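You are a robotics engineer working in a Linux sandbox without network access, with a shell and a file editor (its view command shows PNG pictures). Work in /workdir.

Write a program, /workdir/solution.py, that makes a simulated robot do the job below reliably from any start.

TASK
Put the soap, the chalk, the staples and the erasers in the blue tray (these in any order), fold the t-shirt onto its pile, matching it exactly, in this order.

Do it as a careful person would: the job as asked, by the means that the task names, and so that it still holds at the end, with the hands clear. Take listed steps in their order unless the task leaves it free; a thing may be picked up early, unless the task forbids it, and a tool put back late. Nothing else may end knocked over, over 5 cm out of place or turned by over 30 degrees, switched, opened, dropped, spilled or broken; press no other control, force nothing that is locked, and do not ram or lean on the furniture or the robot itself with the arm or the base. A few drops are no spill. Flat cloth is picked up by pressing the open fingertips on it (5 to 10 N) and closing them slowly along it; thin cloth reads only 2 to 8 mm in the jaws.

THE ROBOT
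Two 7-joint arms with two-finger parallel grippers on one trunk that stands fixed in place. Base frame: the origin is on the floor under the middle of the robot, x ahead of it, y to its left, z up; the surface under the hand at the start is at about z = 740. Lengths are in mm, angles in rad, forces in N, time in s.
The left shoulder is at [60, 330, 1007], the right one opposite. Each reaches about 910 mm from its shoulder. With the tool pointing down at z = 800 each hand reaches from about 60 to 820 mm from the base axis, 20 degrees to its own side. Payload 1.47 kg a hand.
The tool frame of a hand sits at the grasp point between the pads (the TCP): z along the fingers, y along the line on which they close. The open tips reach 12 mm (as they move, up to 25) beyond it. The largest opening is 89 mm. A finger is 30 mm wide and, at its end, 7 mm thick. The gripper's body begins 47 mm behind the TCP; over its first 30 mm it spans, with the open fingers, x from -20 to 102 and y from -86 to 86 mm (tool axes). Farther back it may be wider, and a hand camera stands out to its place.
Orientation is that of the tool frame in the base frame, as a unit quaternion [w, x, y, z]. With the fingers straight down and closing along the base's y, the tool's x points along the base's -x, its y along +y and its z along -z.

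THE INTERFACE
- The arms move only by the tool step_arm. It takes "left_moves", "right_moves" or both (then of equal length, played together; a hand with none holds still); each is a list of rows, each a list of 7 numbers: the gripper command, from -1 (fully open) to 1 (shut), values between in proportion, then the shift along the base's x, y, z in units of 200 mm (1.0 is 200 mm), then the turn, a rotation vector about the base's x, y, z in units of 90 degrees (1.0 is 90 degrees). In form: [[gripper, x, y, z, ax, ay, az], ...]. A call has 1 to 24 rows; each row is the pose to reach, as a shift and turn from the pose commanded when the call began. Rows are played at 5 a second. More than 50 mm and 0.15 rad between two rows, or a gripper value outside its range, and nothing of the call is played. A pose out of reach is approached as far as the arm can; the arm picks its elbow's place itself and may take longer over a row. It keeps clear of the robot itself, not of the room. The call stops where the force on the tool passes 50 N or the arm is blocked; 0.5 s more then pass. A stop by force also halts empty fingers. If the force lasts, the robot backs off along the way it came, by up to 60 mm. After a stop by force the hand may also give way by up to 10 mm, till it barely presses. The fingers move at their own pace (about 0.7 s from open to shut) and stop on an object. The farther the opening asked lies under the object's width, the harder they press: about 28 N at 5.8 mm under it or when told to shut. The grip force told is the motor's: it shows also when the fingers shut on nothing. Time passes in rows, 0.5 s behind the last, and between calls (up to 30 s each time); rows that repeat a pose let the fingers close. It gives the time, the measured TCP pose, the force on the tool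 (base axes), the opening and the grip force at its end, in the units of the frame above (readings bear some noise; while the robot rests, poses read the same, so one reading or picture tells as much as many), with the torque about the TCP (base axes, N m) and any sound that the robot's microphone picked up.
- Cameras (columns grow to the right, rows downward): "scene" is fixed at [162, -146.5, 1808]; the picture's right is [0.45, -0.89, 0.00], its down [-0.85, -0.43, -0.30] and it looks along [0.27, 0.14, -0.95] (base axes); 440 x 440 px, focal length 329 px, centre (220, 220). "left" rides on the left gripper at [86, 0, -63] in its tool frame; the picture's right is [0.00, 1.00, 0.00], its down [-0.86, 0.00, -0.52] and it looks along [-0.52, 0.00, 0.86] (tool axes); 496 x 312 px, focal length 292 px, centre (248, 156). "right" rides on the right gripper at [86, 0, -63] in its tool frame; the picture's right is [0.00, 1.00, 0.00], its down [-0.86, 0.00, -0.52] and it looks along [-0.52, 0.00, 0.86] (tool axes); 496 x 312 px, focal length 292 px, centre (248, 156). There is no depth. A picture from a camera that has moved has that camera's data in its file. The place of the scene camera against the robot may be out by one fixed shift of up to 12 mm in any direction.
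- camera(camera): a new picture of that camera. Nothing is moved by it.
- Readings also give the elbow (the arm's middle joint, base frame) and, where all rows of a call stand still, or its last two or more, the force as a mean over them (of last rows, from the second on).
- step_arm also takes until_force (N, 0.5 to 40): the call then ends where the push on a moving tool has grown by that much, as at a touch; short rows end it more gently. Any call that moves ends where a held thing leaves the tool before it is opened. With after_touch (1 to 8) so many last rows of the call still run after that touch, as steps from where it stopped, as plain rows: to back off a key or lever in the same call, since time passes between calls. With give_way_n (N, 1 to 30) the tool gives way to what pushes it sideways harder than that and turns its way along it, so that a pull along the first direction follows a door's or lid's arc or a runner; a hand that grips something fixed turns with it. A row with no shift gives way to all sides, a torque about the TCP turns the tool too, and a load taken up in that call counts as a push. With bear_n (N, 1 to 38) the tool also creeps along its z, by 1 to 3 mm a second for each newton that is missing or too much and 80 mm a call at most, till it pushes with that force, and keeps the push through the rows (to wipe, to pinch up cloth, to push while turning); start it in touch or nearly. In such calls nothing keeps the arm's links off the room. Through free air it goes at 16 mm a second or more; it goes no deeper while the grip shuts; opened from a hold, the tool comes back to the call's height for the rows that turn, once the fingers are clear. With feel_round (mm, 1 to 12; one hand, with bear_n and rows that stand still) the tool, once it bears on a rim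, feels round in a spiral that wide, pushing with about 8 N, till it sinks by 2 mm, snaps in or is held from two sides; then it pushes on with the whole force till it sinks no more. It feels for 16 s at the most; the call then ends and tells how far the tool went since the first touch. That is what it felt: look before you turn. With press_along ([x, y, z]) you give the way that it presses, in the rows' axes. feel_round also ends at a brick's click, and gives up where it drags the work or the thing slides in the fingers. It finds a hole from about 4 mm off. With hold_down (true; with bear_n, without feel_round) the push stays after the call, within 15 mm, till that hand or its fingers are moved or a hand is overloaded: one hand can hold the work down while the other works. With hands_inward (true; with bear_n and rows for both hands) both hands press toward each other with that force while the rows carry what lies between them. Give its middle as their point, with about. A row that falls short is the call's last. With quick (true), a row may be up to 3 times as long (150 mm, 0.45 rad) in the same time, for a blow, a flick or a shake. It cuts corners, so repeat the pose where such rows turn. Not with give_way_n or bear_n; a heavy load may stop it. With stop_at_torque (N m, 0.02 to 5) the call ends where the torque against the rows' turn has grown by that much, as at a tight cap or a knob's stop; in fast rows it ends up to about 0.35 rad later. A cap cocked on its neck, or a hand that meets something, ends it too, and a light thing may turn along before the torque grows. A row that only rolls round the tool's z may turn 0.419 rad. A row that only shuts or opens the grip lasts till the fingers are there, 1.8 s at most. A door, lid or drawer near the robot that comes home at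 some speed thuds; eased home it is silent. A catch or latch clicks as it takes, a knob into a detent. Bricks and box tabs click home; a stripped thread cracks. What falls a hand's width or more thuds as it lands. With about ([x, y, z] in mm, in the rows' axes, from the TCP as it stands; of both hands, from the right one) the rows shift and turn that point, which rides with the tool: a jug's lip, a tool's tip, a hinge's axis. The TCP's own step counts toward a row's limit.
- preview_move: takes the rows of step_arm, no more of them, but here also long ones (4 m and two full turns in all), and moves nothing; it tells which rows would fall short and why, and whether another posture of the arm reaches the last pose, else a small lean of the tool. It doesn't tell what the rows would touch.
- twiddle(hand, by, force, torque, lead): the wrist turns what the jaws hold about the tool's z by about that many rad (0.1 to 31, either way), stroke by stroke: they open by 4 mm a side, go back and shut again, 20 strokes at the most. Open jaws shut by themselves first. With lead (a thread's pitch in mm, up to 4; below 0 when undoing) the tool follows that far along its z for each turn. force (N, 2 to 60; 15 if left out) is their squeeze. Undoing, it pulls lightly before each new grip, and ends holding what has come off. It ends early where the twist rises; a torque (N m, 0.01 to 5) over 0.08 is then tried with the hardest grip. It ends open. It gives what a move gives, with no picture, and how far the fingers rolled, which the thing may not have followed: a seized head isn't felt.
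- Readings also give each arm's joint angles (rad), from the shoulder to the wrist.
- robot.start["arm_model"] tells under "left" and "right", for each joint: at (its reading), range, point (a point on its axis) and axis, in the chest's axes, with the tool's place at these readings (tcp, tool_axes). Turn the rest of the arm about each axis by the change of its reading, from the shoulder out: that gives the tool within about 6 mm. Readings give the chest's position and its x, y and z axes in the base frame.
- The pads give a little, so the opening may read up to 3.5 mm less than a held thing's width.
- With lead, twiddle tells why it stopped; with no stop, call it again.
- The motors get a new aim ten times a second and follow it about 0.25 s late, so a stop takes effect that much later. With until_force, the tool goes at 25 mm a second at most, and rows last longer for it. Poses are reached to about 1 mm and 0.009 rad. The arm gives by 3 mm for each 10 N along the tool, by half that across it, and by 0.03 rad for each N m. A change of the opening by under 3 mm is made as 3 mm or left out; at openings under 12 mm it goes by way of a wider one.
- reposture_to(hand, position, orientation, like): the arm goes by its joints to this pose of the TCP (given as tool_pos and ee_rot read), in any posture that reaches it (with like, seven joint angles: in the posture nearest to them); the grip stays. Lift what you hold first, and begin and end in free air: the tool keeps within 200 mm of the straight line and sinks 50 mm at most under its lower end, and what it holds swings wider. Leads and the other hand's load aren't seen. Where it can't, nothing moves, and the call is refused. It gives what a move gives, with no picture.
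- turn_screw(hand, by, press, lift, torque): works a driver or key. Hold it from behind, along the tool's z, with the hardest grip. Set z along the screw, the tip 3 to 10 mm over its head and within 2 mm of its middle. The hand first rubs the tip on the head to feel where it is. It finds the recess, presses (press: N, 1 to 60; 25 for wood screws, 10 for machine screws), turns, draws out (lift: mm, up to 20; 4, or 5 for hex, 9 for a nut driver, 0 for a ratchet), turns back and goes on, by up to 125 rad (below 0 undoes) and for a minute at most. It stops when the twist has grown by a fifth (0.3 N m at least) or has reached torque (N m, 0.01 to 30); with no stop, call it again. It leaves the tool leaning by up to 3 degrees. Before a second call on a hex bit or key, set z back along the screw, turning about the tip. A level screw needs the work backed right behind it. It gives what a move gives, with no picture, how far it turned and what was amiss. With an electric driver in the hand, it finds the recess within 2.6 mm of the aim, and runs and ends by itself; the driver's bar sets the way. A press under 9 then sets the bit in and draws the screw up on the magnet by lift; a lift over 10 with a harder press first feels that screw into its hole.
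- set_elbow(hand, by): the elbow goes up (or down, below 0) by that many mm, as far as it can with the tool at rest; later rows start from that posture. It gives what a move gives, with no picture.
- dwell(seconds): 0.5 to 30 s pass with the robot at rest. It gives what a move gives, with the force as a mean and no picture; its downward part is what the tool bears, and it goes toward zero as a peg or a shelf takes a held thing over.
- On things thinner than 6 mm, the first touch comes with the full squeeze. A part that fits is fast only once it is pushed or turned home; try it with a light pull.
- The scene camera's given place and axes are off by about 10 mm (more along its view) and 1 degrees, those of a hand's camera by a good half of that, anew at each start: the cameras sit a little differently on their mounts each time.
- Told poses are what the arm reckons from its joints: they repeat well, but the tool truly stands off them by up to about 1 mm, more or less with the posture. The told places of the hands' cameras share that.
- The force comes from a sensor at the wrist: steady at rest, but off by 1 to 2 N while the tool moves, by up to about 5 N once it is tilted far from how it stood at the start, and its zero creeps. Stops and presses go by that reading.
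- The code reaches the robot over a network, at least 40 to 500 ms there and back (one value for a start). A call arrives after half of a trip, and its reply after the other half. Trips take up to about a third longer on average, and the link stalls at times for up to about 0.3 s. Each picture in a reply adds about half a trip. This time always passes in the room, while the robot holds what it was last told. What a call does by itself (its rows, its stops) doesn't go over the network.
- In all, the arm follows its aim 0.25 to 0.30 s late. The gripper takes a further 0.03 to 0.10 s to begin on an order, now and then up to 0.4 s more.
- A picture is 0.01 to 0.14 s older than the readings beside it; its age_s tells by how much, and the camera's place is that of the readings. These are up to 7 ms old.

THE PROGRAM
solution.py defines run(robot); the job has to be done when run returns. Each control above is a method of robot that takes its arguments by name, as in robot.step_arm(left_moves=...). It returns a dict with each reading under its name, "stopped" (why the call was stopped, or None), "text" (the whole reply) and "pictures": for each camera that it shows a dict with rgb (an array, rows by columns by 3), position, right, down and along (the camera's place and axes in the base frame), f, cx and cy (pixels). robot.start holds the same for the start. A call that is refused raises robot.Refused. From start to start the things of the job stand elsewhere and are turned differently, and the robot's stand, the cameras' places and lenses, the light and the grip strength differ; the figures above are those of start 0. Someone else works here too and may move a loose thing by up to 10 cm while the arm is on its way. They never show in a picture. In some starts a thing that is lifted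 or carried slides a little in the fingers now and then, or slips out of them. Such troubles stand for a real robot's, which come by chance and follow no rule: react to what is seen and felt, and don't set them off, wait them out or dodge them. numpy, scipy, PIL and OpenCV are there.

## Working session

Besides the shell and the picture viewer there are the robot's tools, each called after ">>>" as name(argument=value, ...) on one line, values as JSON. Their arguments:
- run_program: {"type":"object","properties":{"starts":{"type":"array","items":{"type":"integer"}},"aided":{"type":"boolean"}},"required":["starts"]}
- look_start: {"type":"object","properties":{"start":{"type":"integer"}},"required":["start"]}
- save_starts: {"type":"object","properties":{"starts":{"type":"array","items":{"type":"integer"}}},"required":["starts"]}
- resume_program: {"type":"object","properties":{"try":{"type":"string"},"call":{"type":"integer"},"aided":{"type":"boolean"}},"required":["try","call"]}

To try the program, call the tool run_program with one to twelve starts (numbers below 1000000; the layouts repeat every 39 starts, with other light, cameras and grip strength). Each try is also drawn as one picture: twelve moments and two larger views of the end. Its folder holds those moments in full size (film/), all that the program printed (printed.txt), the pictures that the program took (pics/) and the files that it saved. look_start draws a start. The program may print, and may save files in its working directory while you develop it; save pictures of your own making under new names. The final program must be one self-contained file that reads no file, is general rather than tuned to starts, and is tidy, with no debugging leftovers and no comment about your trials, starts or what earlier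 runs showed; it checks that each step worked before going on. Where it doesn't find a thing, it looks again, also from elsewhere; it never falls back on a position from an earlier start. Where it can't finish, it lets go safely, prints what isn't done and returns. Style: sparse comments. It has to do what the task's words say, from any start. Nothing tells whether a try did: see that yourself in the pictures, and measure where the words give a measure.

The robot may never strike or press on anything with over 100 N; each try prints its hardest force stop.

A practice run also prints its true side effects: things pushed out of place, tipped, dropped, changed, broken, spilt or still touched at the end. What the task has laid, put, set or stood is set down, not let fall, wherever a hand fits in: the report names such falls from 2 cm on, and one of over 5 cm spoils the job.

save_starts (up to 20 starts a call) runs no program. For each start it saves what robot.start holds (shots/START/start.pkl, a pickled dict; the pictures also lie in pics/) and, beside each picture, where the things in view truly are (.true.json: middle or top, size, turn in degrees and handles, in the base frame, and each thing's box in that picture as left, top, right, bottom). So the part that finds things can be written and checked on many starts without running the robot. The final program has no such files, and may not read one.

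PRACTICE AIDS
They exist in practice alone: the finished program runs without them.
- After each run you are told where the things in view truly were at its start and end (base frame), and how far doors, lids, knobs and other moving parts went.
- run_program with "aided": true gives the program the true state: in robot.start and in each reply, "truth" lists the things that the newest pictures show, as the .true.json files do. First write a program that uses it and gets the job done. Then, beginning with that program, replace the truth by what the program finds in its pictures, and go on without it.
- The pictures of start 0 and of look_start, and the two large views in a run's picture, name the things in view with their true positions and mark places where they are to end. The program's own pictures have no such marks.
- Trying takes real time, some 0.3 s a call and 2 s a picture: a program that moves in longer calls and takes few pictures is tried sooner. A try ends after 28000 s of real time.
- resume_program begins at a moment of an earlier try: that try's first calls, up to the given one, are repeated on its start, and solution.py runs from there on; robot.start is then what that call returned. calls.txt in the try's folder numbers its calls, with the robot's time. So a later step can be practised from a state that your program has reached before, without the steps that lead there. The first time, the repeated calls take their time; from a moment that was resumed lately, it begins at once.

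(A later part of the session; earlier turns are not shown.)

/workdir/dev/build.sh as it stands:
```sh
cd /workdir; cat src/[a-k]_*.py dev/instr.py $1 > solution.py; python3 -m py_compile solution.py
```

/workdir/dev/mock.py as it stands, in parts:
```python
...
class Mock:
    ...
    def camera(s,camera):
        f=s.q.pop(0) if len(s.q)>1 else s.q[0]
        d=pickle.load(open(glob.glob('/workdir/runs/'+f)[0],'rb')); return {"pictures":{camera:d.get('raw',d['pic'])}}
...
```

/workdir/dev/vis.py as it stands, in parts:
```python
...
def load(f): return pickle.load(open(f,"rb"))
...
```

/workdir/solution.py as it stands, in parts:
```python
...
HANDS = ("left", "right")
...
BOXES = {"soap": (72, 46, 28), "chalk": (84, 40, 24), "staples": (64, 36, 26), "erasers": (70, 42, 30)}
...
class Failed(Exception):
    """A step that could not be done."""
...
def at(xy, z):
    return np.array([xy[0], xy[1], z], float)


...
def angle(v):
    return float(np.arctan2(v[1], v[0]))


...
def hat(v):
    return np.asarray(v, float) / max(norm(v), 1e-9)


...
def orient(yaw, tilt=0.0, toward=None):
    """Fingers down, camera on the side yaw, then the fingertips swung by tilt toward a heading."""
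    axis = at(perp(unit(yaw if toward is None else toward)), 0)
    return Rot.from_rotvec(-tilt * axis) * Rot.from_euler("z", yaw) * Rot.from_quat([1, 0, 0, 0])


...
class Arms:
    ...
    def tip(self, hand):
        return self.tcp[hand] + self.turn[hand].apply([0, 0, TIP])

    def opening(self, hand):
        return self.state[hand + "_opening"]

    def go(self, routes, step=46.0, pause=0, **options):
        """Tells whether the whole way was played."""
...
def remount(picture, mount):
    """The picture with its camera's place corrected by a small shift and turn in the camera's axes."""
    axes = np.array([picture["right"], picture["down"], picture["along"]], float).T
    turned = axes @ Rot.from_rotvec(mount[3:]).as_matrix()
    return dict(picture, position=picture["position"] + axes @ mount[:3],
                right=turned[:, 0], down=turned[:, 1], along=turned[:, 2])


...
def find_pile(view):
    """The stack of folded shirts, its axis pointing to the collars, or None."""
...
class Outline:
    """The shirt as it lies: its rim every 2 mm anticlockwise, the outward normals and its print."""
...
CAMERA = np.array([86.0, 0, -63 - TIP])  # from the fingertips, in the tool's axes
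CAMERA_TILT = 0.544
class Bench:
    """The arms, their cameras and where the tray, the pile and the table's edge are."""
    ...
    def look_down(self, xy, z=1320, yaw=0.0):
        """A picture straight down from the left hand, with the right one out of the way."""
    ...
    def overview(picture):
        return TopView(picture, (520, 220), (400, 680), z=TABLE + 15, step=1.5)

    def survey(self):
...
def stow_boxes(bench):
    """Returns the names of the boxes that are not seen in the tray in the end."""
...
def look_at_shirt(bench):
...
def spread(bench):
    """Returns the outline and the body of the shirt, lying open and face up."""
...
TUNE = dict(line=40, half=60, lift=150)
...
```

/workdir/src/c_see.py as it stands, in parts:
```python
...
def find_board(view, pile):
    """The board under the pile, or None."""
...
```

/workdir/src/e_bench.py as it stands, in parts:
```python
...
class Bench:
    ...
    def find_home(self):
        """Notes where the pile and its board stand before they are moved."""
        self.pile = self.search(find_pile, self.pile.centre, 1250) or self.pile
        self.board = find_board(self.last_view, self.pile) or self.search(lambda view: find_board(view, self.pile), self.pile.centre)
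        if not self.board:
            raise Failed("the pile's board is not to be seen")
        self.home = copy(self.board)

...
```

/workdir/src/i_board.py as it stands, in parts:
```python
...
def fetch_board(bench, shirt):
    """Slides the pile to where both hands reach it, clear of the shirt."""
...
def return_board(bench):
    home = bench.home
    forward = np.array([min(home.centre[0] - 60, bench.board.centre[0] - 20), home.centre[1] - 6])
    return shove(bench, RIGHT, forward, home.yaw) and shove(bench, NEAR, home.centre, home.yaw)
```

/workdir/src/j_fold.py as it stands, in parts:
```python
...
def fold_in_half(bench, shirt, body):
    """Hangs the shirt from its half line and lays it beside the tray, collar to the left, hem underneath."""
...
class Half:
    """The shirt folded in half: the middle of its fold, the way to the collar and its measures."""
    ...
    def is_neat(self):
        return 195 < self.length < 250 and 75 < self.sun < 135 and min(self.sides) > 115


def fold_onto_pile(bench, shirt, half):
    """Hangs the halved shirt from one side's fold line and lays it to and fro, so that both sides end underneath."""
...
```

```bash
cd /workdir; cat src/h_spread.py src/i_board.py src/j_fold.py; cat dev/instr.py dev/run1.py
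```

```text
# ---------------------------------------------------------------- spreading the shirt

DIAGONAL = 455  # a hem corner is at least this far from the opposite sleeve
SHIRT_LENGTH = 400
HILLS_ABOVE_HEM = 232
NEAREST_HOLD = 270


def rim_spot(shirt, i, inset=15):
    i %= len(shirt.rim)
    return shirt.rim[i] - inset * shirt.normal[i], shirt.normal[i]


def tip_spot(shirt, i, inset=15):
    tip = shirt.rim[i]
    way = hat(tip - shirt.rim[np.linalg.norm(shirt.rim - tip, axis=1) < 60].mean(0))
    return tip - inset * way, way


def farthest_lay(bench, near, heading, length, limit):
    """The farthest point on a ray at which both hands still reach, holding a span across it."""
    across = nearest_half_turn(heading + np.pi / 2, np.pi / 2)
    point = np.array(near, float)
    while point[0] < bench.edge + 540 and all(radius(h, point + SIDE[h] * unit(across) * length / 2) < limit for h in HANDS):
        point += 5 * unit(heading)
    return point


def draw_out(bench, shirt, tip):
    """Hangs the shirt from one tip and trails it across the table. Returns where that tip was laid."""
    arms, centre = bench.arms, work_centre(bench)
    for i in np.argsort(np.linalg.norm(shirt.rim - shirt.rim[tip], axis=1))[::10]:
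        xy, way = tip_spot(shirt, i)
        grasp = level_grasp("left", at(xy, TABLE + 5), nearest_half_turn(angle(way) + np.pi / 2, bearing("left", xy)), 1.5)
        if grasp and is_free(bench, xy, grasp[0], 44):
            break
    else:
        raise Failed("the t-shirt is out of reach")
    if not pinch(bench, {"left": (xy, *grasp)}, 44):
        return None
    start, end = centre + [-200, -130], centre + [250, 170]
    way, yaw = hat(end - start), grasp[0]
    hung = carry_one(arms, [[*arms.tip("left"), yaw], [*(xy + start) / 2, 1050, yaw], [*start, 1290, 0]], pause=2)
    laid = hung and carry_one(arms, [[*start, 1290, 0], [*start + 40 * way, 1220, 0],
                                     [*end - 90 * way, TABLE + 70, 0], [*end, TABLE + 20, 0]])
    let_go(arms, ["left"], gap=40)
    return end if laid else None


def lay_by_diagonal(bench, shirt, attempt):
    """What hangs lowest from one corner is the opposite corner; laid by both, the shirt shows its collar."""
    ends = np.array([shirt.rim @ unit(a) for a in np.arange(12) * np.pi / 6]).argmax(1)
    ends = ends[np.argsort(-np.linalg.norm(shirt.rim[ends] - shirt.centre, axis=1))]
    low = int(ends[0 if attempt < 2 else 3 * attempt % 8])
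    for _ in range(3):
        laid = draw_out(bench, shirt, low)
        shirt = look_at_shirt(bench)
        held = shirt.farthest(shirt.centre) if laid is None else int(np.argmax(shirt.rim @ hat(laid - shirt.centre)))
        low = held if laid is None else shirt.farthest(shirt.rim[held])
        length = norm(shirt.rim[low] - shirt.rim[held])
        if length > DIAGONAL:
            break
    if length < DIAGONAL - 40:
        return
    spots = tip_spot(shirt, held), tip_spot(shirt, low)
    span = Span.take(bench, [(*spots, 2.0), (*spots[::-1], 2.0)], freedom=1.5)
    if span:
        end = work_centre(bench) + [55, 0]
        start = np.array([max(end[0] - 310, NEAREST_HOLD), end[1] - 70])
        span.hang_and_lay(start, end, (1.65, 2.05), 260, length - 10)


def lay_by_shoulders(bench, spots, face_up):
    """Lays the shirt face up. The spots lie to the left and right of the collar's direction.

    Returns the way in which the collar then points and where the shoulders were laid, or None.
    """
    span = Span.take(bench, [(*spots, 1.4), (*spots[::-1], 1.4)])
    if not span:
        return None
    away = (span.grasps["left"][0] is spots[0][0]) == face_up
    centre, length = work_centre(bench), 3.9 * TUNE["shoulder"]
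    slant = -0.15 if away else -0.25
    line = slant + np.pi / 2
    near_x = NEAREST_HOLD + (0 if away else max(bench.edge - 200, 40))
    near = np.array([near_x, centre[1] + (near_x - centre[0] - (40 if away else -30)) * np.tan(slant)])
    far = farthest_lay(bench, near, slant, length, 835 if away else 860)
    start, end = (near, far) if away else (far, near)
    return (hat(end - start), end) if span.hang_and_lay(start, end, (line, line), SHIRT_LENGTH, length) else None


class Body:
    """The lower part of a shirt that lies face up, measured from its print and its hem."""

    def __init__(self, shirt, up):
        feet = [shirt.hills[np.argmax(shirt.hills @ (s * perp(up) - 0.7 * up))] for s in (1, -1)]
        base, self.print_width = np.mean(feet, axis=0), norm(feet[0] - feet[1])
        up = hat(up - perp(hat(feet[0] - feet[1])))
        hem = [shirt.end_of(base + s * 80 * perp(up), -up) for s in (1, -1)]
        self.skew = wrap(angle(hem[0] - hem[1]) - angle(feet[0] - feet[1]))
        self.up = -perp(hat(hat(hem[0] - hem[1]) + hat(feet[0] - feet[1])))
        self.drop = (base - np.mean(hem, axis=0)) @ self.up
        self.middle = base - (HILLS_ABOVE_HEM - HALF_LINE + (self.drop - HILLS_ABOVE_HEM) / 3) * self.up
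        self.sides = [norm(shirt.end_of(self.middle, s * perp(self.up)) - self.middle) for s in (1, -1)]

    def is_flat(self):
        return (90 < self.print_width < 135 and abs(self.skew) < 0.2 and abs(self.drop - HILLS_ABOVE_HEM) < 25
                and 115 < min(self.sides) and max(self.sides) < 185 and sum(self.sides) > 260)


def spread(bench):
    """Returns the outline and the body of the shirt, lying open and face up."""
    laid, in_a_row, restarts = None, 0, 0
    for _ in range(16):
        shirt = look_at_shirt(bench)
        face_up = len(shirt.hills) > 250
        if laid and face_up:
            body = Body(shirt, laid[0])
            if body.is_flat():
                return shirt, body
        collar, unlike = shirt.collar()
        if unlike < 1.7 and shirt.area > 55000 and in_a_row < 3:
            ends = [collar + s * TUNE["shoulder"] for s in (1, -1)]
            face_up = face_up if laid else shirt.shows_front(collar)
        elif laid and in_a_row < 2:
            up, end = laid
            ends = [shirt.closest(end + 30 * up + s * 112 * perp(up)) for s in (1, -1)]
        else:
            lay_by_diagonal(bench, shirt, restarts)
            laid, in_a_row, restarts = None, 0, restarts + 1
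            continue
        laid = lay_by_shoulders(bench, [rim_spot(shirt, i, 17) for i in ends], face_up)
        in_a_row += 1
    raise Failed("the t-shirt would not lie flat")


# ---------------------------------------------------------------- the pile's board

FAR, LEFT, NEAR, RIGHT = range(4)
FRICTION_RADIUS = 96.0
SWING = 0.8


def shove(bench, side, centre, yaw):
    """Pushes the board, with the open left fingers against one of its edges, on an arc to a new pose."""
    arms, board, pile = bench.arms, bench.board, bench.pile
    swing = yaw - board.yaw
    travel = turned(centre - board.centre, -board.yaw - swing / 2) / np.sinc(swing / 2 / np.pi)
    out = unit(side * np.pi / 2)
    depth, breadth = BOARD[side % 2] / 2, BOARD[1 - side % 2] / 2
    # the fingers straddle the line of the force that gives this arc
    aside = (FRICTION_RADIUS ** 2 * swing - depth * perp(out) @ travel) / -(out @ travel)
    touch = (depth + 15) * out + np.clip(aside, 58 - breadth, breadth - 58) * perp(out)
    camera, lean = (0.0, 0.4) if side == NEAR else (wrap(side * np.pi / 2), -0.08)

    def pose(f, gap=0.0, height=0.0):
        heading = board.yaw + f * swing
        middle = board.centre + turned(travel, board.yaw + f * swing / 2) * f * np.sinc(f * swing / 2 / np.pi)
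        turn = orient(heading + camera, lean)
        tip = at(middle + turned(touch + gap * out, heading), TABLE + 2.5 + 15 * abs(np.sin(lean)) + height)
        return reaching("left", tip + turn.apply([0, 0, 12]), turn)

    bench.settle({"left": pose(0, 60, 170), "right": PARK["right"]})
    arms.go({"left": [pose(0, 24, 22)]})
    pushed = arms.go({"left": [pose(0, 24)]}, until_force=6)
    pushed = pushed and arms.go({"left": [pose(f) for f in np.linspace(0, 1, 7)]}, step=14)
    back = at(20 * turned(out, yaw), 6)
    arms.go({"left": [(arms.tip("left") + back,), (arms.tip("left") + back + [0, 0, 130],)]})
    if pushed:
        pile.place(centre + turned(pile.centre - board.centre, swing), pile.yaw + swing)
        board.place(centre, yaw)
    return pushed


def look_at_pile(bench):
    """Finds the bare pile again near where it should be, and the board with it."""
    pile, board = bench.pile, bench.board
    view = TopView(bench.look_down(pile.centre, 1200), pile.centre, 300, z=PILE_TOP - 10, step=1.0)
    seen = find_pile(view, view.area_of(pile.corners(28))) or bench.search(find_pile, pile.centre)
    if not seen:
        raise Failed("the pile is not to be seen")
    swing = seen.yaw - pile.yaw
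    board.place(seen.centre + turned(board.centre - pile.centre, swing), board.yaw + swing)
    bench.pile = seen


def fetch_board(bench, shirt):
    """Slides the pile to where both hands reach it, clear of the shirt."""
    home, yaw = bench.home, bench.home.yaw / 2 + SWING
    x = max(bench.edge + 150, 420)
    for shift in range(200, 100, -10):
        centre = np.array([x, home.centre[1] - shift])
        beyond = abs((shirt.rim - centre) @ np.array([unit(yaw), perp(unit(yaw))]).T) - np.array(BOARD[:2]) / 2
        if beyond.max(1).min() > 14:
            break
    forward = np.array([min(home.centre[0] - 75, x - 10), home.centre[1] - 8])
    pushed = shove(bench, FAR, forward, home.yaw) and shove(bench, LEFT, centre, yaw)
    look_at_pile(bench)
    if not pushed:
        raise Failed("the pile could not be brought within reach")


def return_board(bench):
    home = bench.home
    forward = np.array([min(home.centre[0] - 60, bench.board.centre[0] - 20), home.centre[1] - 6])
    return shove(bench, RIGHT, forward, home.yaw) and shove(bench, NEAR, home.centre, home.yaw)


# ---------------------------------------------------------------- folding

HALF_LINE = 198  # above the hem


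def fold_in_half(bench, shirt, body):
    """Hangs the shirt from its half line and lays it beside the tray, collar to the left, hem underneath."""
    left, right = ((body.middle + s * (side - 19) * perp(body.up), body.up) for s, side in zip((1, -1), body.sides))
    span = Span.take(bench, [(left, right, np.pi), (right, left, 0.0)], freedom=0.3)
    if not span:
        return None
    line = np.pi if span.grasps["left"][0] is left[0] else 0.0
    end = np.array([np.clip(bench.edge + 250, 490, 555), bench.tray.corners()[:, 1].max() + 42])
    done = span.hang_and_lay(end + [0, 205], end, (line, line), 205, span.pose[4] + 20, pitch=0.5)
    return end + [0, 100] if done else None


def straight_edge(shirt, outward):
    """A point on the long edge that faces outward, and the way along it, to the left."""
    rim = shirt.rim[(shirt.normal @ outward > 0.9) & (shirt.rim @ outward > (shirt.rim @ outward).max() - 45)]
    across, along = rim @ outward, rim @ perp(outward)
    fit = least_squares(lambda q: q[0] + q[1] * (along - along.mean()) - across, [np.median(across), 0.0],
                        loss="soft_l1", f_scale=2.0).x
    return fit[0] * outward + along.mean() * perp(outward), hat(perp(outward) + fit[1] * outward)


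class Half:
    """The shirt folded in half: the middle of its fold, the way to the collar and its measures."""

    def __init__(self, shirt):
        edge, way = straight_edge(shirt, np.array([0, -1.0]))
        sun, self.up = shirt.mark[0], perp(way)
        self.fold = edge + way * ((sun - edge) @ way)
        along, aside = shirt.frame(self.fold, self.up)
        self.length = np.percentile(along[abs(aside) < 70], 99.7)
        self.sun = (sun - edge) @ self.up
        band = aside[(along > 8) & (along < 24)]
        self.sides = band.max(), -band.min()

    def is_neat(self):
        return 195 < self.length < 250 and 75 < self.sun < 135 and min(self.sides) > 115


def fold_onto_pile(bench, shirt, half):
    """Hangs the halved shirt from one side's fold line and lays it to and fro, so that both sides end underneath."""
    arms, pile, up, bite = bench.arms, bench.pile, half.up, TUNE["bite"]
    on_line = half.fold + up * half.length / 2 - TUNE["line"] * perp(up)
    grasps = {"left": (shirt.end_of(on_line, up) - 23 * up, angle(up), 0.0),
              "right": (shirt.end_of(on_line, -up) + 27 * up, angle(up), 0.45)}
    if not pinch(bench, grasps, bite, least=4.5, z=TABLE + 12):
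        return False
    span = Span(bench, grasps, lean=0.45)
    middle = pile.centre + pile.axis * ((span.pose[:2] - on_line) @ up)
    line, left = pile.yaw + span.pose[3] - angle(up), perp(pile.axis)
    end, travel, pitch = bite / 2 - TUNE["line"], TUNE["travel"], TUNE["pitch"]
    done = span.carry([[*span.pose[:2] + 60 * perp(up), TABLE + 200, *span.pose[3:]],
                       [*span.pose[:2] + 100 * perp(up), PILE_TOP + 335, *span.pose[3:]]], step=35)
    done = done and span.carry([[*middle + (travel - 335) * left, PILE_TOP + 335, line, span.pose[4], 0]], step=30, pause=2)
    done = done and span.tighten(span.pose[4] + 15)
    length = span.pose[4]

    def key(aside, height, swing):
        return [*middle + aside * left, PILE_TOP + height, line, length, swing]

    done = done and span.carry([key(105, travel - 105, 0)], step=22, pause=1)
    done = done and span.carry([key(45, travel - 140, 0.4 * pitch), key(end + 40, 60, 0.8 * pitch), key(end, 24, pitch)], step=18)
    let_go(arms, HANDS, gap=30, away=-15 * left)
    return done


import time,pickle,sys
T0=time.time(); DEV={}
def log(*a):
    with open("log.txt","a") as f: print("[%.0f|%.0f]"%(time.time()-T0,DEV["a"].state["time"] if DEV else 0),*a,file=f)
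def instrument(bench):
    A=bench.arms; DEV.update(a=A,n=0,tag="survey"); G=globals(); robot=A.robot
    np.set_printoptions(precision=2,suppress=True)
    def picture(hand):
        if A.state["time"]>DEV.get("cap",520): raise Failed("dev cap")
        r=robot.camera(camera=hand); p=r["pictures"][hand]; DEV["n"]+=1
        pickle.dump({"pic":remount(p,bench.mount[hand]),"raw":p,"truth":r.get("truth"),"pile":bench.pile and (bench.pile.centre,bench.pile.yaw)},open("s%03d_%s_%s.pkl"%(DEV["n"],hand,DEV["tag"]),"wb"))
        for x in r.get("truth") or []:
            if x["name"]=="teal t-shirt" and DEV["tag"] in("far","near","stack"): log("  truth",x["corners"],x["top_z"],x["neck"])
        return p
    A.picture=picture
    def status(): return " ".join("%s:%s F%s o%s"%(h[0],np.round(A.tip(h)).astype(int).tolist(),A.state[h+"_contact_force"],A.opening(h)) for h in HANDS if A.gap[h]<5)
    play=A.play
    def played(rows,options):
        ok=play(rows,options)
        if not ok and not ("until_force" in options and "reach" not in A.state["text"] and len(rows)==2): log("  STOP",A.state["stopped"],[l[:160] for l in A.state["text"].split("\n") if "reach" in l],[(h[0],np.round(A.tip(h)).tolist(),A.state[h+"_joint angles"]) for h in rows])
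        if "bear_n" in options or ("until_force" in options and len(rows)==2): log("  ",list(options)[0][:4],status())
        return ok
    A.play=played
    def wrapf(name,tag):
        f=G[name]
        def g(*a,**k):
            t=tag(*a,**k) if callable(tag) else tag
            old=DEV["tag"]; 
            if name!="lay_by_diagonal": DEV["tag"]=t
            r=f(*a,**k); DEV["tag"]=t; log(t,"->",r if not hasattr(r,"centre") else r.centre); return r
        G[name]=g
    for name,tag in dict(stow_box=lambda b,n,*a:n,draw_out="long",lay_by_diagonal="diag",lay_lengthwise=lambda b,s,l,away:("shoulders" if l<230 else "hemaway" if away else "hemto"),fold_far_side="far",fold_near_side="near",stack="stack").items():
        if name in G: wrapf(name,tag)
def run(robot):
    bench = Bench(robot); instrument(bench)
    k=int(abs(robot.start["left_tool_pos"][0]*10))
    TUNE.update(line=(36,48)[k%2],half=(50,74)[k//2%2]); log(TUNE)
    try:
        bench.survey(); log("mount",bench.mount["left"].round(3),"edge",bench.edge,"pile",bench.pile.centre,bench.pile.yaw,"tray",bench.tray.centre,bench.tray.yaw)
        log("missing",stow_boxes(bench))
        shirt,body=spread(bench); log(vars(body))
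        if fold_far_side(bench,shirt,body):
            if fold_near_side(bench,look_at_shirt(bench)):
                stack(bench,look_at_shirt(bench))
                bench.look_down(bench.pile.centre,1200)
                A=bench.arms; P=bench.pile
                A.go({"left":[(at(P.centre-[0,300],900),orient(1.57,1.2))]}); A.picture("left")
                for a,b in ((-80,0),(-80,60),(-80,-60),(0,0)):
                    q=P.centre+a*P.axis+b*perp(P.axis)
                    A.go({"left":[(at(q,870),orient(0),0)]}); A.go({"left":[(at(q,795),)]},until_force=10); log("pat",A.tip("left")); A.rise(["left"],870)
                bench.look_down(bench.pile.centre,1200)
    except Exception:
        import traceback; log(traceback.format_exc())
```

```bash
cd /workdir; cat dev/mock.py dev/t5.py dev/vis.py dev/m.py dev/state.py dev/common.py; ls runs runs/015 | head -50
```

```text
import pickle,glob,os,sys,numpy as np
from scipy.spatial.transform import Rotation as Rot
class Mock:
    class Refused(Exception): pass
    def __init__(s,start):
        s.start=s.st=pickle.load(open(f'/workdir/shots/{start}/start.pkl','rb')); s.q=[]; s.hold=3; s.worst=0
    def camera(s,camera):
        f=s.q.pop(0) if len(s.q)>1 else s.q[0]
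        d=pickle.load(open(glob.glob('/workdir/runs/'+f)[0],'rb')); return {"pictures":{camera:d.get('raw',d['pic'])}}
    def reposture_to(s,hand,position,orientation,like=None):
        s.st=dict(s.st,stopped=None); s.st[hand+'_tool_pos']=position; s.st[hand+'_ee_rot']=orientation; s.st[hand+'_joint angles']=like; return s.st
    def dwell(s,seconds): return s.st
    def step_arm(s,**k):
        st=dict(s.st,stopped=None,text='')
        for h in('left','right'):
            r=k.get(h+'_moves')
            if r is None: continue
            r=np.array(r); assert len(r)<=24; P=np.vstack([[0,0,0],r[:,1:4]*200]); R=Rot.from_rotvec(np.vstack([[0,0,0],r[:,4:]*np.pi/2]))
            assert np.linalg.norm(np.diff(P,axis=0),axis=1).max()<=50 and (R[1:]*R[:-1].inv()).magnitude().max()<=.15
            R0=Rot.from_quat(np.roll(st[h+'_ee_rot'],-1))
            for p,q in zip(P,R):
                z=(q*R0).apply([0,0,1.]); w=np.array(st[h+'_tool_pos'])+p-247*z-[60,330 if h=='left' else -330,1007]; a=w@z; d=np.hypot(a,np.linalg.norm(w-a*z)-76)
                if d>645 or np.hypot(*w[:2])<130: print('REACH',h,(np.array(st[h+'_tool_pos'])+p).round(),round(d),round(np.hypot(*w[:2]))); break
            st[h+'_tool_pos']=list(np.array(st[h+'_tool_pos'])+P[-1]); st[h+'_ee_rot']=list(np.roll((R[-1]*R0).as_quat(),1)); st[h+'_opening']=max((1-r[-1,0])*44.5,s.hold); st['time']+=.5+.2*len(r)
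        s.st=st; return st
import sys,os; sys.path.insert(0,'/workdir/dev'); from mock import *
os.makedirs('/tmp/m',exist_ok=True); os.chdir('/tmp/m'); open('log.txt','w')
exec(open('/workdir/solution.py').read())
r=Mock(18); b=Bench(r); instrument(b); p='009_start18/s0%02d*'
r.q=[p%1,p%2,p%2,p%1,p%3,p%1]; b.survey(); print(b.edge,b.pile.centre,b.tray.centre)
r.q=[p%1,p%3]; bx=look_for_boxes(b); st=[]
for n,i,w in(('soap',4,46),('chalk',7,40),('staples',6,36),('erasers',5,42)):
    r.q=[p%i]; r.hold=w; x=stow_box(b,n,bx[n],st); st+=[x] if x else []
r.hold=3; r.q=[p%8,p%10,p%11,p%12,p%13,'009_start14/s013*']
s,body=spread(b); print(vars(body)); fold_far_side(b,s,body); fold_near_side(b,look_at_shirt(b)); s=look_at_shirt(b); r.q=[p%2]; stack(b,s)
print(open('log.txt').read())
import numpy as np, cv2, pickle
def project(p,P):
    d=np.asarray(P,float)-p["position"]; z=d@p["along"]
    return np.stack([p["cx"]+p["f"]*(d@p["right"])/z,p["cy"]+p["f"]*(d@p["down"])/z],-1)
def ortho(p,c,half=300,z=745,mm=1.0):
    n=int(2*half/mm); i=(np.arange(n)+.5)*mm-half
    X,Y=np.meshgrid(c[0]-i,c[1]-i,indexing="ij")
    uv=project(p,np.stack([X,Y,np.full_like(X,z)],-1)).astype(np.float32)-0.5
    return cv2.remap(p["rgb"],uv[...,0],uv[...,1],cv2.INTER_CUBIC)
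def load(f): return pickle.load(open(f,"rb"))
def tshirt(d):
    for x in d["truth"] or []:
        if x["name"]=="teal t-shirt": return x
if __name__=="__main__":
    import sys
    out,mm,cols=sys.argv[1],float(sys.argv[2]),int(sys.argv[3]); ims=[]
    for f in sys.argv[4:]:
        d=load(f); p=d["pic"]; c=p["position"]+p["along"]*(745-p["position"][2])/p["along"][2]
        im=ortho(p,c,mm=mm)[:,:,::-1].copy(); S=tshirt(d)
        if S:
            for k,q in enumerate(S["own_corners"]+[S["neck"]]):
                u=(int((c[1]-q[1]+300)/mm),int((c[0]-q[0]+300)/mm)); cv2.circle(im,u,3,(0,0,255),-1); cv2.putText(im,"0123N"[k],(u[0]+4,u[1]),0,.5,(0,255,255),1)
        cv2.putText(im,f.split("start")[-1][:-4]+" %d,%d"%(c[0],c[1]),(3,14),0,.45,(255,255,255),1); ims.append(im)
    ims+=[np.zeros_like(ims[0])]*(-len(ims)%cols)
    cv2.imwrite(out,np.vstack([np.hstack(ims[i:i+cols]) for i in range(0,len(ims),cols)]))
import sys,glob,pickle,numpy as np,cv2
# m.py out scale cols files...
out,sc,cols=sys.argv[1],float(sys.argv[2]),int(sys.argv[3])
ims=[]
for f in sys.argv[4:]:
    im=pickle.load(open(f,'rb'))['pic']['rgb'][:,:,::-1].copy() if f.endswith('pkl') else cv2.imread(f)
    im=cv2.resize(im,None,fx=sc,fy=sc,interpolation=cv2.INTER_CUBIC if sc>1 else cv2.INTER_AREA)
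    cv2.putText(im,f.split('/')[-1][:-4],(3,14),0,0.45,(0,255,255),1)
    ims.append(im)
w=max(i.shape[1] for i in ims)
rows=[]
for k in range(0,len(ims),cols):
    r=ims[k:k+cols]; h=max(i.shape[0] for i in r)
    R=np.zeros((h,w*cols,3),np.uint8)
    for j,i in enumerate(r): R[:i.shape[0],j*w:j*w+i.shape[1]]=i
    rows.append(R)
cv2.imwrite(out,np.vstack(rows))
STATES={392:dict(mount=[-5.55,-4.68,-5.67,-.0016,.007,.0068],edge=288,pile=(527,552,0.087),tray=(544,-137,0)),
        413:dict(mount=[-11.81,-3.81,-8.47,-.0098,.0167,-.0003],edge=188,pile=(400,462,-0.054),tray=(420,-223,.05)),
        438:dict(mount=[-17.5,3.1,-5.62,.0085,.0002,.0028],edge=188,pile=(436,671,0),tray=(434,-36,.04))}
def solid(x,y,yaw,size,foot):
    s=Solid.__new__(Solid); s.centre=np.array([x,y],float); s.yaw=yaw; s.axis=unit(yaw); s.size=size; s.foot=foot; return s
def setup(robot):
    bench=Bench(robot); instrument(bench); DEV["cap"]=5000
    S=STATES[min(STATES,key=lambda t:abs(t-robot.start["time"]))]
    bench.mount["left"]=np.array(S["mount"],float); bench.edge=S["edge"]
    bench.pile=solid(*S["pile"],(233,189,15),PILE_TOP-22); bench.tray=solid(*S["tray"],TRAY,TABLE)
    return bench
def snap(bench,hand,tag):
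    DEV["tag"]=tag; return bench.picture(hand)
def aim(bench,hand,target,eye):
    """hand's camera at eye looking at target"""
    d=hat(np.array(target,float)-eye); yaw=angle(d); el=np.arccos(-d[2])
    turn=orient(yaw,el+CAMERA_TILT)
    bench.arms.go({hand:[(np.array(eye,float)-turn.apply(CAMERA),turn,89)]})
def strip_frame(shirt):
    edge, way = straight_edge(shirt, np.array([1.0, 0]))
    other, back = straight_edge(shirt, np.array([-1.0, 0]))
    up = hat(way - back); up *= np.sign(up @ shirt.mark[1])
    middle = (edge + other) / 2
    top = middle + up * np.percentile(shirt.frame(middle, up)[0], 99.8)
    return top, up, abs((edge-other)@perp(up))
def half_span(bench,shirt,width=50,length=229):
    top,up,w=strip_frame(shirt); mid=top-up*(length+5); way=perp(up)
    log("strip",top,up,w)
    far,near=mid+way*(w/2-17),mid-way*(w/2-17); yaw=angle(way)
    grasps={"left":(far,yaw,0),"right":(near,yaw,0)}
    for _ in range(2):
        if pinch(bench,grasps,width,force=8,z=TABLE+10): return Span(bench,grasps)
    raise Failed("pinch")
def packet_rect(bench,shirt):
    c,(w,h),a=cv2.minAreaRect(shirt.points.astype(np.float32)); log("packet",np.round(c),round(w),round(h),round(a),"fill",shirt.area/w/h)
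    return np.array(c),(w,h),np.radians(a)
def finish(bench,tag="stack"):
    DEV["tag"]=tag
    bench.look_down(bench.pile.centre,1200)
    aim(bench,"left",at(bench.pile.centre,790),at(bench.pile.centre+[-130,-260],960)); bench.picture("left")
def leaned(hand,tip,yaw,lean):
    turn=orient(yaw,lean)
    axis=at(perp(unit(bearing(hand,tip))),0)
    for t in np.arange(0,1.2,0.02):
        q=Rot.from_rotvec(-t*axis)*turn
        if in_reach(hand,tip,q): break
    return np.array(tip,float),q
class LSpan(Span):
    lean={"left":0,"right":0.45}
    def carry(self, keys, **options):
        rows = subdivide([self.pose, *keys], [120, 120, 120, 0.4, 200])
        routes = {h: [leaned(h, at(row[:2] + SIDE[h] * unit(row[3]) * row[4] / 2, row[2]), self.twist[h] + row[3], self.lean[h])
                      for row in rows] for h in HANDS}
        self.pose = rows[-1]
        done = self.arms.go(routes, **options)
        return (done or "until_force" in options) and holds(self.arms, HANDS)
def half_span(bench,shirt,width=50,length=229):
    top,up,w=strip_frame(shirt); mid=top-up*(length+5); way=perp(up)
    log("strip",top,up,w)
    far,near=mid+way*(w/2-17),mid-way*(w/2-17); yaw=angle(way)
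    grasps={"left":(far,yaw,0),"right":(near+6*way,yaw,0.45)}
    for _ in range(2):
        if pinch(bench,grasps,width,force=8,z=TABLE+10): return LSpan(bench,grasps)
    raise Failed("pinch")
def truths(robot,tag,cam="scene"):
    r=robot.camera(camera=cam)
    log(tag,[(x["name"][:8],x["centre"],x.get("yaw")) for x in r["truth"] if "fold" in x["name"] or "pile board" in x["name"]])
def drag_board(bench,p,yaw,q,yaw2,force=15):
    A=bench.arms
    A.go({"left":[upright("left",at((A.tip("left")[:2]+p)/2,950),0),(at(p,830),orient(yaw+np.pi*0),89),(at(p,TABLE+2),)]})
    A.go({"left":[(at(p,TABLE+2),)]},bear_n=force)
    ok=A.go({"left":[(at(q,A.tip("left")[2]),orient(yaw2))]},step=16,bear_n=force); log("drag",ok,A.tip("left"),A.state["left_contact_force"])
    A.go({"left":[(A.tip("left")+[-6,0,15],),(at(A.tip("left")-[15,0,0],880),)]})
runs:
002_start1
004_start0
005_start0
005_start1
005_start2
005_start3
006_start17
006_start2
006_start4
006_start7
007_start15
008_start0
008_start1
008_start14
008_start18
008_start19
008_start23
008_start29
008_start3
008_start36
008_start6
008_start7
008_start9
009_start0
009_start1
009_start14
009_start18
009_start19
009_start23
009_start29
009_start3
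009_start36
009_start6
009_start7
009_start9
010_start0
010_start1
010_start11
010_start14
010_start17
010_start18
010_start19
010_start23
010_start3
010_start37
010_start7
010_start9
011_start23
012_start23ls: cannot access 'runs/015': No such file or directory
```

View /workdir/start0/pics/000_scene.png

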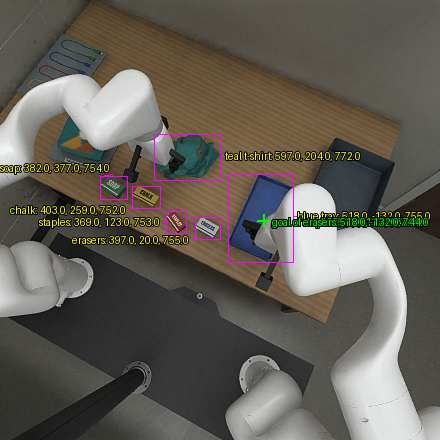

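```bash
cd /workdir; ls runs | tail -12; ls runs/010_start23 | head -60; cat runs/010_start23/log.txt | head -60
```

```text
010_start18
010_start19
010_start23
010_start3
010_start37
010_start7
010_start9
011_start23
012_start23
013_start23
014_start23
015_start23
calls.txt
film
film.png
log.txt
pics
printed.txt
s001_left_survey.pkl
s002_left_survey.pkl
s003_left_survey.pkl
s004_left_survey.pkl
s005_left_survey.pkl
s006_left_survey.pkl
s007_left_soap.pkl
s008_left_soap.pkl
s009_left_chalk.pkl
s010_left_chalk.pkl
s011_right_staples.pkl
s012_right_staples.pkl
s013_right_erasers.pkl
s014_right_erasers.pkl
s015_left_erasers.pkl
s016_left_erasers.pkl
s017_left_long.pkl
s018_left_long.pkl
s019_left_diag.pkl
s020_left_shoulders.pkl
s021_left_shoulders.pkl
s022_left_shoulders.pkl
s023_left_shoulders.pkl
s024_left_shoulders.pkl
s025_left_shoulders.pkl
s026_left_long.pkl
s027_left_long.pkl
s028_left_diag.pkl
s029_left_shoulders.pkl
s030_left_shoulders.pkl
s031_left_hemaway.pkl
s032_left_hemaway.pkl
s033_left_far.pkl
s034_left_near.pkl
s035_left_stack.pkl
s036_left_stack.pkl
s037_left_stack.pkl
s038_left_stack.pkl
solution.py
[0|0] {'line': 36, 'half': 74, 'lift': 150}
[33|25] mount [-5.55 -4.68 -5.67 -0.    0.01  0.01] edge 288.0594561184863 pile [525.94 552.93] 0.10651928807807276 tray [ 544.16 -136.76] -0.005683347786898274
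[62|49]   STOP stopped in row 1 (left hand): the force on the tool changed by as much as was asked; the commanded pose now lies on the row's line, as far along as the tool got [] [('l', [452.0, -135.0, 751.0], [1.363, 0.813, -0.627, 1.597, 0.569, 0.916, -1.049])]
[65|52] soap -> [ 452.12 -135.65]
[85|69]   STOP stopped in row 1 (left hand): the force on the tool changed by as much as was asked; the commanded pose now lies on the row's line, as far along as the tool got [] [('l', [514.0, -137.0, 752.0], [1.208, 0.944, -0.604, 1.344, 0.565, 1.023, -1.072])]
[88|72] chalk -> [ 514.12 -136.18]
[120|93]   STOP stopped in row 1 (right hand): the force on the tool changed by as much as was asked; the commanded pose now lies on the row's line, as far along as the tool got [] [('r', [570.0, -136.0, 755.0], [0.761, 0.56, -0.431, 1.913, 0.335, 0.744, -1.422])]
[123|96] staples -> [ 570.11 -136.66]
[144|113]   STOP stopped in row 1 (right hand): the force on the tool changed by as much as was asked; the commanded pose now lies on the row's line, as far along as the tool got [] [('r', [627.0, -137.0, 754.0], [0.679, 0.717, -0.426, 1.656, 0.37, 0.85, -1.468])]
[147|116] erasers -> [ 628.11 -137.16]
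[152|120] missing []
[193|128]    bear l:[683, 157, 751] F[-0.2, 0.6, 7.5] o3.3
[467|141] long -> [788.06 363.2 ]
[501|150]    bear l:[478, 164, 743] F[0.5, 1.0, 7.1] o3.3
[618|162] long -> [788.06 363.2 ]
[654|171]    bear l:[806, 359, 749] F[-0.9, 0.3, 6.7] o3.6 r:[502, 52, 743] F[-0.5, -0.6, 7.1] o2.4
[707|176]    unti l:[265, 347, 1030] F[0.3, -0.4, 0.7] o3.6 r:[300, -102, 1030] F[0.5, 0.5, -0.2] o2.4
[765|183] diag -> None
[801|194]    bear l:[390, 59, 744] F[0.0, 0.4, 5.7] o2.1 r:[541, -17, 742] F[-1.4, -0.5, 7.8] o2.4
[867|199]    unti l:[285, 338, 1173] F[0.0, -2.9, 0.4] o2.1 r:[254, 141, 1171] F[0.8, 2.7, -0.7] o2.4
[968|208] shoulders -> [ 0.99 -0.15]
[988|218] shoulders -> None
[1024|230]    bear l:[447, 118, 744] F[-0.6, 0.2, 7.7] o2.7
[1134|243] long -> [788.06 363.2 ]
[1166|251]    bear l:[414, 180, 746] F[0.7, 0.6, 6.7] o4.5
[1299|264] long -> [788.06 363.2 ]
[1336|273]    bear l:[801, 364, 746] F[0.0, 0.3, 6.6] o3.9 r:[416, 179, 744] F[-0.2, -0.8, 7.2] o2.4
[1387|279]    unti l:[264, 346, 1030] F[0.9, -1.1, 0.7] o3.9 r:[300, -101, 1030] F[0.4, 1.0, -0.4] o2.4
[1461|287] diag -> None
[1501|301]    bear l:[452, 296, 745] F[-0.9, -0.2, 7.0] o3.3 r:[425, 128, 745] F[-0.4, -0.5, 6.0] o3.3
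[1542|306]    unti l:[283, 331, 1172] F[0.6, -2.5, 0.5] o3.3 r:[255, 146, 1171] F[0.5, 2.8, -0.1] o3.3
[1607|314] shoulders -> [ 0.99 -0.15]
[1642|330]    bear l:[502, 304, 745] F[-0.9, 0.1, 6.6] o3.3 r:[457, 120, 744] F[-0.7, -1.2, 7.6] o3.6
[1686|336]    unti l:[285, 346, 1172] F[0.5, -2.6, 0.6] o3.3 r:[252, 133, 1171] F[0.4, 3.1, 0.0] o3.6
[1746|343] hemaway -> [ 0.99 -0.15]
[1757|349] {'collar_error': 0.4712518898168752, 'width': np.float64(292.2145223388835), 'neck': array([463.1 , 225.13]), 'up': array([-0.98,  0.2 ]), 'hem': array([855.95, 146.66]), 'length': 400.60993571260644, 'sun_aside': np.float64(-4.548159711211283)}
[1806|357]    bear l:[834, 58, 751] F[-0.5, 1.2, 6.9] o2.7 r:[480, 121, 743] F[0.5, 2.2, 6.0] o3.6
[1862|364]    unti l:[266, 378, 1091] F[0.9, -0.4, 0.3] o2.7 r:[268, 8, 1099] F[0.1, 0.8, -0.4] o3.3
[1914|370] far -> True
[1919|374]   truth [[371.0, 356.0, 753.0], [313.0, 47.0, 741.0], [643.0, -17.0, 754.0], [670.0, 371.0, 753.0]] 774.0 [552.0, -40.0, 742.0]
[1945|380]    bear l:[482, 355, 744] F[0.9, 0.7, 6.2] o3.3 r:[492, -31, 743] F[0.3, 0.1, 6.7] o3.6
[1997|384]    unti l:[610, 367, 892] F[1.0, -0.6, 0.6] o3.3 r:[620, -38, 891] F[-0.3, 1.0, 0.2] o3.3
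[2059|389] near -> True
[2064|392]   truth [[466.0, 375.0, 750.0], [485.0, -50.0, 755.0], [656.0, 6.0, 752.0], [651.0, 377.0, 748.0]] 772.0 [542.0, -42.0, 742.0]
[2069|396]   truth [[466.0, 375.0, 750.0], [485.0, -50.0, 755.0], [656.0, 6.0, 752.0], [651.0, 377.0, 748.0]] 772.0 [542.0, -42.0, 742.0]
[2107|404]    bear l:[568, 190, 745] F[1.3, 0.7, 8.5] o6.9
[2249|419] stack -> True
[2254|422]   truth [[444.0, 650.0, 802.0], [437.0, 454.0, 806.0], [651.0, 480.0, 804.0], [585.0, 661.0, 796.0]] 837.0 [644.0, 536.0, 791.0]
[2259|426]   truth [[444.0, 650.0, 802.0], [437.0, 454.0, 806.0], [651.0, 480.0, 804.0], [585.0, 661.0, 796.0]] 837.0 [644.0, 536.0, 791.0]
[2290|434]   STOP stopped in row 2 (left hand): the force on the tool changed by as much as was asked; the commanded pose now lies on the row's line, as far along as the tool got [] [('l', [445.0, 545.0, 797.0], [-0.817, 0.15, 0.309, 2.335, -0.08, 0.667, -0.447])]
[2290|434] pat [445.2  544.75 796.6 ]
[2327|441] pat [440.35 605.6  795.1 ]
[2368|448]   STOP stopped in row 2 (left hand): the force on the tool changed by as much as was asked; the commanded pose now lies on the row's line, as far along as the tool got [] [('l', [453.0, 486.0, 801.0], [-0.691, 0.084, 0.311, 2.405, -0.033, 0.653, -0.36])]
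[2368|448] pat [453.44 485.6  800.8 ]
[2416|455]   STOP stopped in row 2 (left hand): the force on the tool changed by as much as was asked; the commanded pose now lies on the row's line, as far along as the tool got [] [('l', [525.0, 554.0, 800.0], [-0.67, 0.351, 0.236, 2.037, -0.12, 0.768, -0.365])]
[2416|455] pat [524.65 553.55 800.3 ]
[2434|459]   truth [[438.0, 649.0, 801.0], [434.0, 453.0, 799.0], [663.0, 492.0, 809.0], [585.0, 661.0, 795.0]] 834.0 [645.0, 536.0, 791.0]
```

```bash
cd /workdir; cat > dev/instr.py <<'EOF'
import time,pickle,sys
T0=time.time(); DEV={}
def log(*a):
    with open("log.txt","a") as f: print("[%.0f|%.0f]"%(time.time()-T0,DEV["a"].state["time"] if DEV else 0),*a,file=f)
def instrument(bench):
    A=bench.arms; DEV.update(a=A,n=0,tag="survey"); G=globals(); robot=A.robot
    np.set_printoptions(precision=2,suppress=True,linewidth=200,legacy="1.25")
    def picture(hand):
        if A.state["time"]>DEV.get("cap",620): raise Failed("dev cap")
        r=robot.camera(camera=hand); p=r["pictures"][hand]; DEV["n"]+=1
        pickle.dump({"pic":remount(p,bench.mount[hand]),"raw":p,"truth":r.get("truth"),"time":A.state["time"],"pile":bench.pile and (bench.pile.centre,bench.pile.yaw)},open("s%03d_%s_%s.pkl"%(DEV["n"],hand,DEV["tag"]),"wb"))
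        for x in r.get("truth") or []:
            if x["name"]=="teal t-shirt" and DEV["tag"] in("half","stack","end"): log("  truth",x["corners"],x["top_z"],x["neck"],x.get("lies_open"))
            if ("pile board" in x["name"] or "folded" in x["name"]) and DEV["tag"] in("home","shove","stack","end"): log("  truth",x["name"],x.get("centre"),x.get("yaw"))
        return p
    A.picture=picture
    def status(): return " ".join("%s:%s F%s o%s"%(h[0],np.round(A.tip(h)).astype(int).tolist(),A.state[h+"_contact_force"],A.opening(h)) for h in HANDS if A.gap[h]<5)
    play=A.play
    def played(rows,options):
        ok=play(rows,options)
        if not ok and not ("until_force" in options and "reach" not in A.state["text"] and (len(rows)==2 or DEV["tag"] in BOXES)): log("  STOP",str(A.state["stopped"])[:90],[l[:160] for l in A.state["text"].split("\n") if "reach" in l],[(h[0],np.round(A.tip(h)).tolist(),A.state[h+"_joint angles"]) for h in rows])
        if "bear_n" in options or ("until_force" in options and len(rows)==2): log("  ",list(options)[0][:4],status())
        return ok
    A.play=played
    def wrapf(name,tag):
        f=G[name]
        def g(*a,**k):
            t=tag(*a,**k) if callable(tag) else tag
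            if name!="lay_by_diagonal": DEV["tag"]=t
            r=f(*a,**k); DEV["tag"]=t; log(t,"->",r if not hasattr(r,"centre") else r.centre); return r
        G[name]=g
    for name,tag in dict(stow_box=lambda b,n,*a:n,draw_out="long",lay_by_diagonal="diag",lay_by_shoulders="shoulders",fold_in_half="half",fold_onto_pile="stack",shove="shove").items():
        if name in G: wrapf(name,tag)
    def wrapc(name):
        C=G[name]; init=C.__init__
        def g(self,*a,**k):
            init(self,*a,**k); log("  ",name,{n:np.round(v,2) for n,v in vars(self).items() if np.size(v)<5 and np.asarray(v).dtype!=object})
        C.__init__=g
    for name in("Body","Half"):
        if name in G: wrapc(name)
    collar=Outline.collar
    def c2(self):
        r=collar(self); log("   collar",self.rim[r[0]].round(),round(r[1],2),"area",round(self.area),"hills",len(self.hills)); return r
    Outline.collar=c2
def aim(bench,hand,target,eye):
    d=hat(np.array(target,float)-eye); yaw=angle(d); el=np.arccos(-d[2])
    turn=orient(yaw,el+CAMERA_TILT)
    bench.arms.go({hand:[(np.array(eye,float)-turn.apply(CAMERA),turn,89)]})
def finish(bench,tag="stack"):
    DEV["tag"]=tag
    bench.look_down(bench.pile.centre,1200)
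    aim(bench,"left",at(bench.pile.centre,790),at(bench.pile.centre+[-130,-260],960)); bench.picture("left")
EOF
cat > dev/run2.py <<'EOF'
def run(robot):
    bench = Bench(robot); instrument(bench)
    k=int(abs(robot.start["left_tool_pos"][0]*10))
    TUNE.update(slow=k%2,bite=(60,76)[k//2%2],line=(88,98)[k//4%2],pitch=(0.6,1.0)[k//8%2]); log(TUNE)
    try:
        bench.survey(); log("mount",bench.mount["left"].round(3),"edge",bench.edge,"pile",bench.pile.centre,bench.pile.yaw,"tray",bench.tray.centre,bench.tray.yaw)
        log("missing",stow_boxes(bench))
        DEV["tag"]="home"; bench.find_home(); log("home",bench.home.centre,bench.home.yaw,bench.home.error,"pile",bench.pile.centre,bench.pile.yaw)
        for attempt in range(2):
            shirt,body=spread(bench)
            centre=fold_in_half(bench,shirt,body)
            if centre is None: continue
            shirt=look_at_shirt(bench,centre)
            if shirt.mark and Half(shirt).is_neat(): break
        else: return
        fetch_board(bench,shirt); log("board",bench.board.centre,bench.board.yaw,"pile",bench.pile.centre,bench.pile.yaw)
        DEV["tag"]="half"; shirt=look_at_shirt(bench,centre)
        fold_onto_pile(bench,shirt,Half(shirt))
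        finish(bench)
        return_board(bench)
        DEV["tag"]="end"; bench.look_down(bench.pile.centre,1200)
    except Exception:
        import traceback; log(traceback.format_exc())
EOF
sh dev/build.sh dev/run2.py
cat > dev/t9.py <<'EOF'
import sys,glob,pickle
exec(open('/workdir/solution.py').read())
np.set_printoptions(precision=2,suppress=True)
for f in sorted(glob.glob('/workdir/runs/0[01][089]_*/s003_left_survey.pkl')):
    d=pickle.load(open(f,'rb')); 
    v=Bench.overview(d['pic']); p=find_pile(v)
    b=p and find_board(v,p)
    T={x['name']:x for x in d['truth'] or []}
    t=T.get('pile board')
    print(f.split('/')[3], p and p.centre, b and (b.centre-p.centre, round(np.degrees(b.yaw),1), round(b.error,1)), t and (t.get('centre'),t.get('yaw')))
EOF
python3 dev/t9.py
```

```text
010_start0 [524.1  558.83] (array([-3.35,  4.87]), np.float64(7.0), 1.0) ([531.0, 565.0, 744.0], -82.0)
010_start1 [419.33 585.9 ] (array([0.04, 2.32]), np.float64(-0.0), 4.2) ([427.0, 597.0, 744.0], -91.0)
010_start11 [433.79 652.28] (array([-1.24,  5.6 ]), np.float64(-1.1), 2.7) ([435.0, 679.0, 744.0], -91.0)
010_start14 [405.28 560.78] (array([0.05, 3.39]), np.float64(-1.3), 1.9) ([400.0, 569.0, 744.0], -92.0)
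010_start17 [576.58 454.74] (array([-0.25,  3.18]), np.float64(-1.7), 0.7) ([576.0, 461.0, 744.0], -92.0)
010_start18 [452.72 551.58] (array([-2.12,  3.47]), np.float64(-3.1), 1.0) ([451.0, 551.0, 744.0], -94.0)
010_start19 [569.79 611.46] (array([-0.16,  1.69]), np.float64(3.1), 3.9) ([572.0, 614.0, 744.0], -86.0)
010_start23 [521.49 550.16] (array([-1.84,  4.23]), np.float64(4.2), 2.1) ([526.0, 557.0, 744.0], -86.0)
010_start3 [559.91 498.56] (array([-1.77,  5.08]), np.float64(-4.5), 1.1) ([562.0, 506.0, 744.0], -93.0)
010_start37 [412.02 458.56] (array([-1.42,  3.59]), np.float64(-5.9), 2.6) ([409.0, 465.0, 744.0], -96.0)
010_start7 [530.44 513.06] (array([-0.79,  4.71]), np.float64(-5.1), 1.1) ([532.0, 521.0, 744.0], -94.0)
010_start9 [477.38 667.77] (array([-1.09,  4.72]), np.float64(2.7), 1.2) ([470.0, 674.0, 744.0], -88.0)
```

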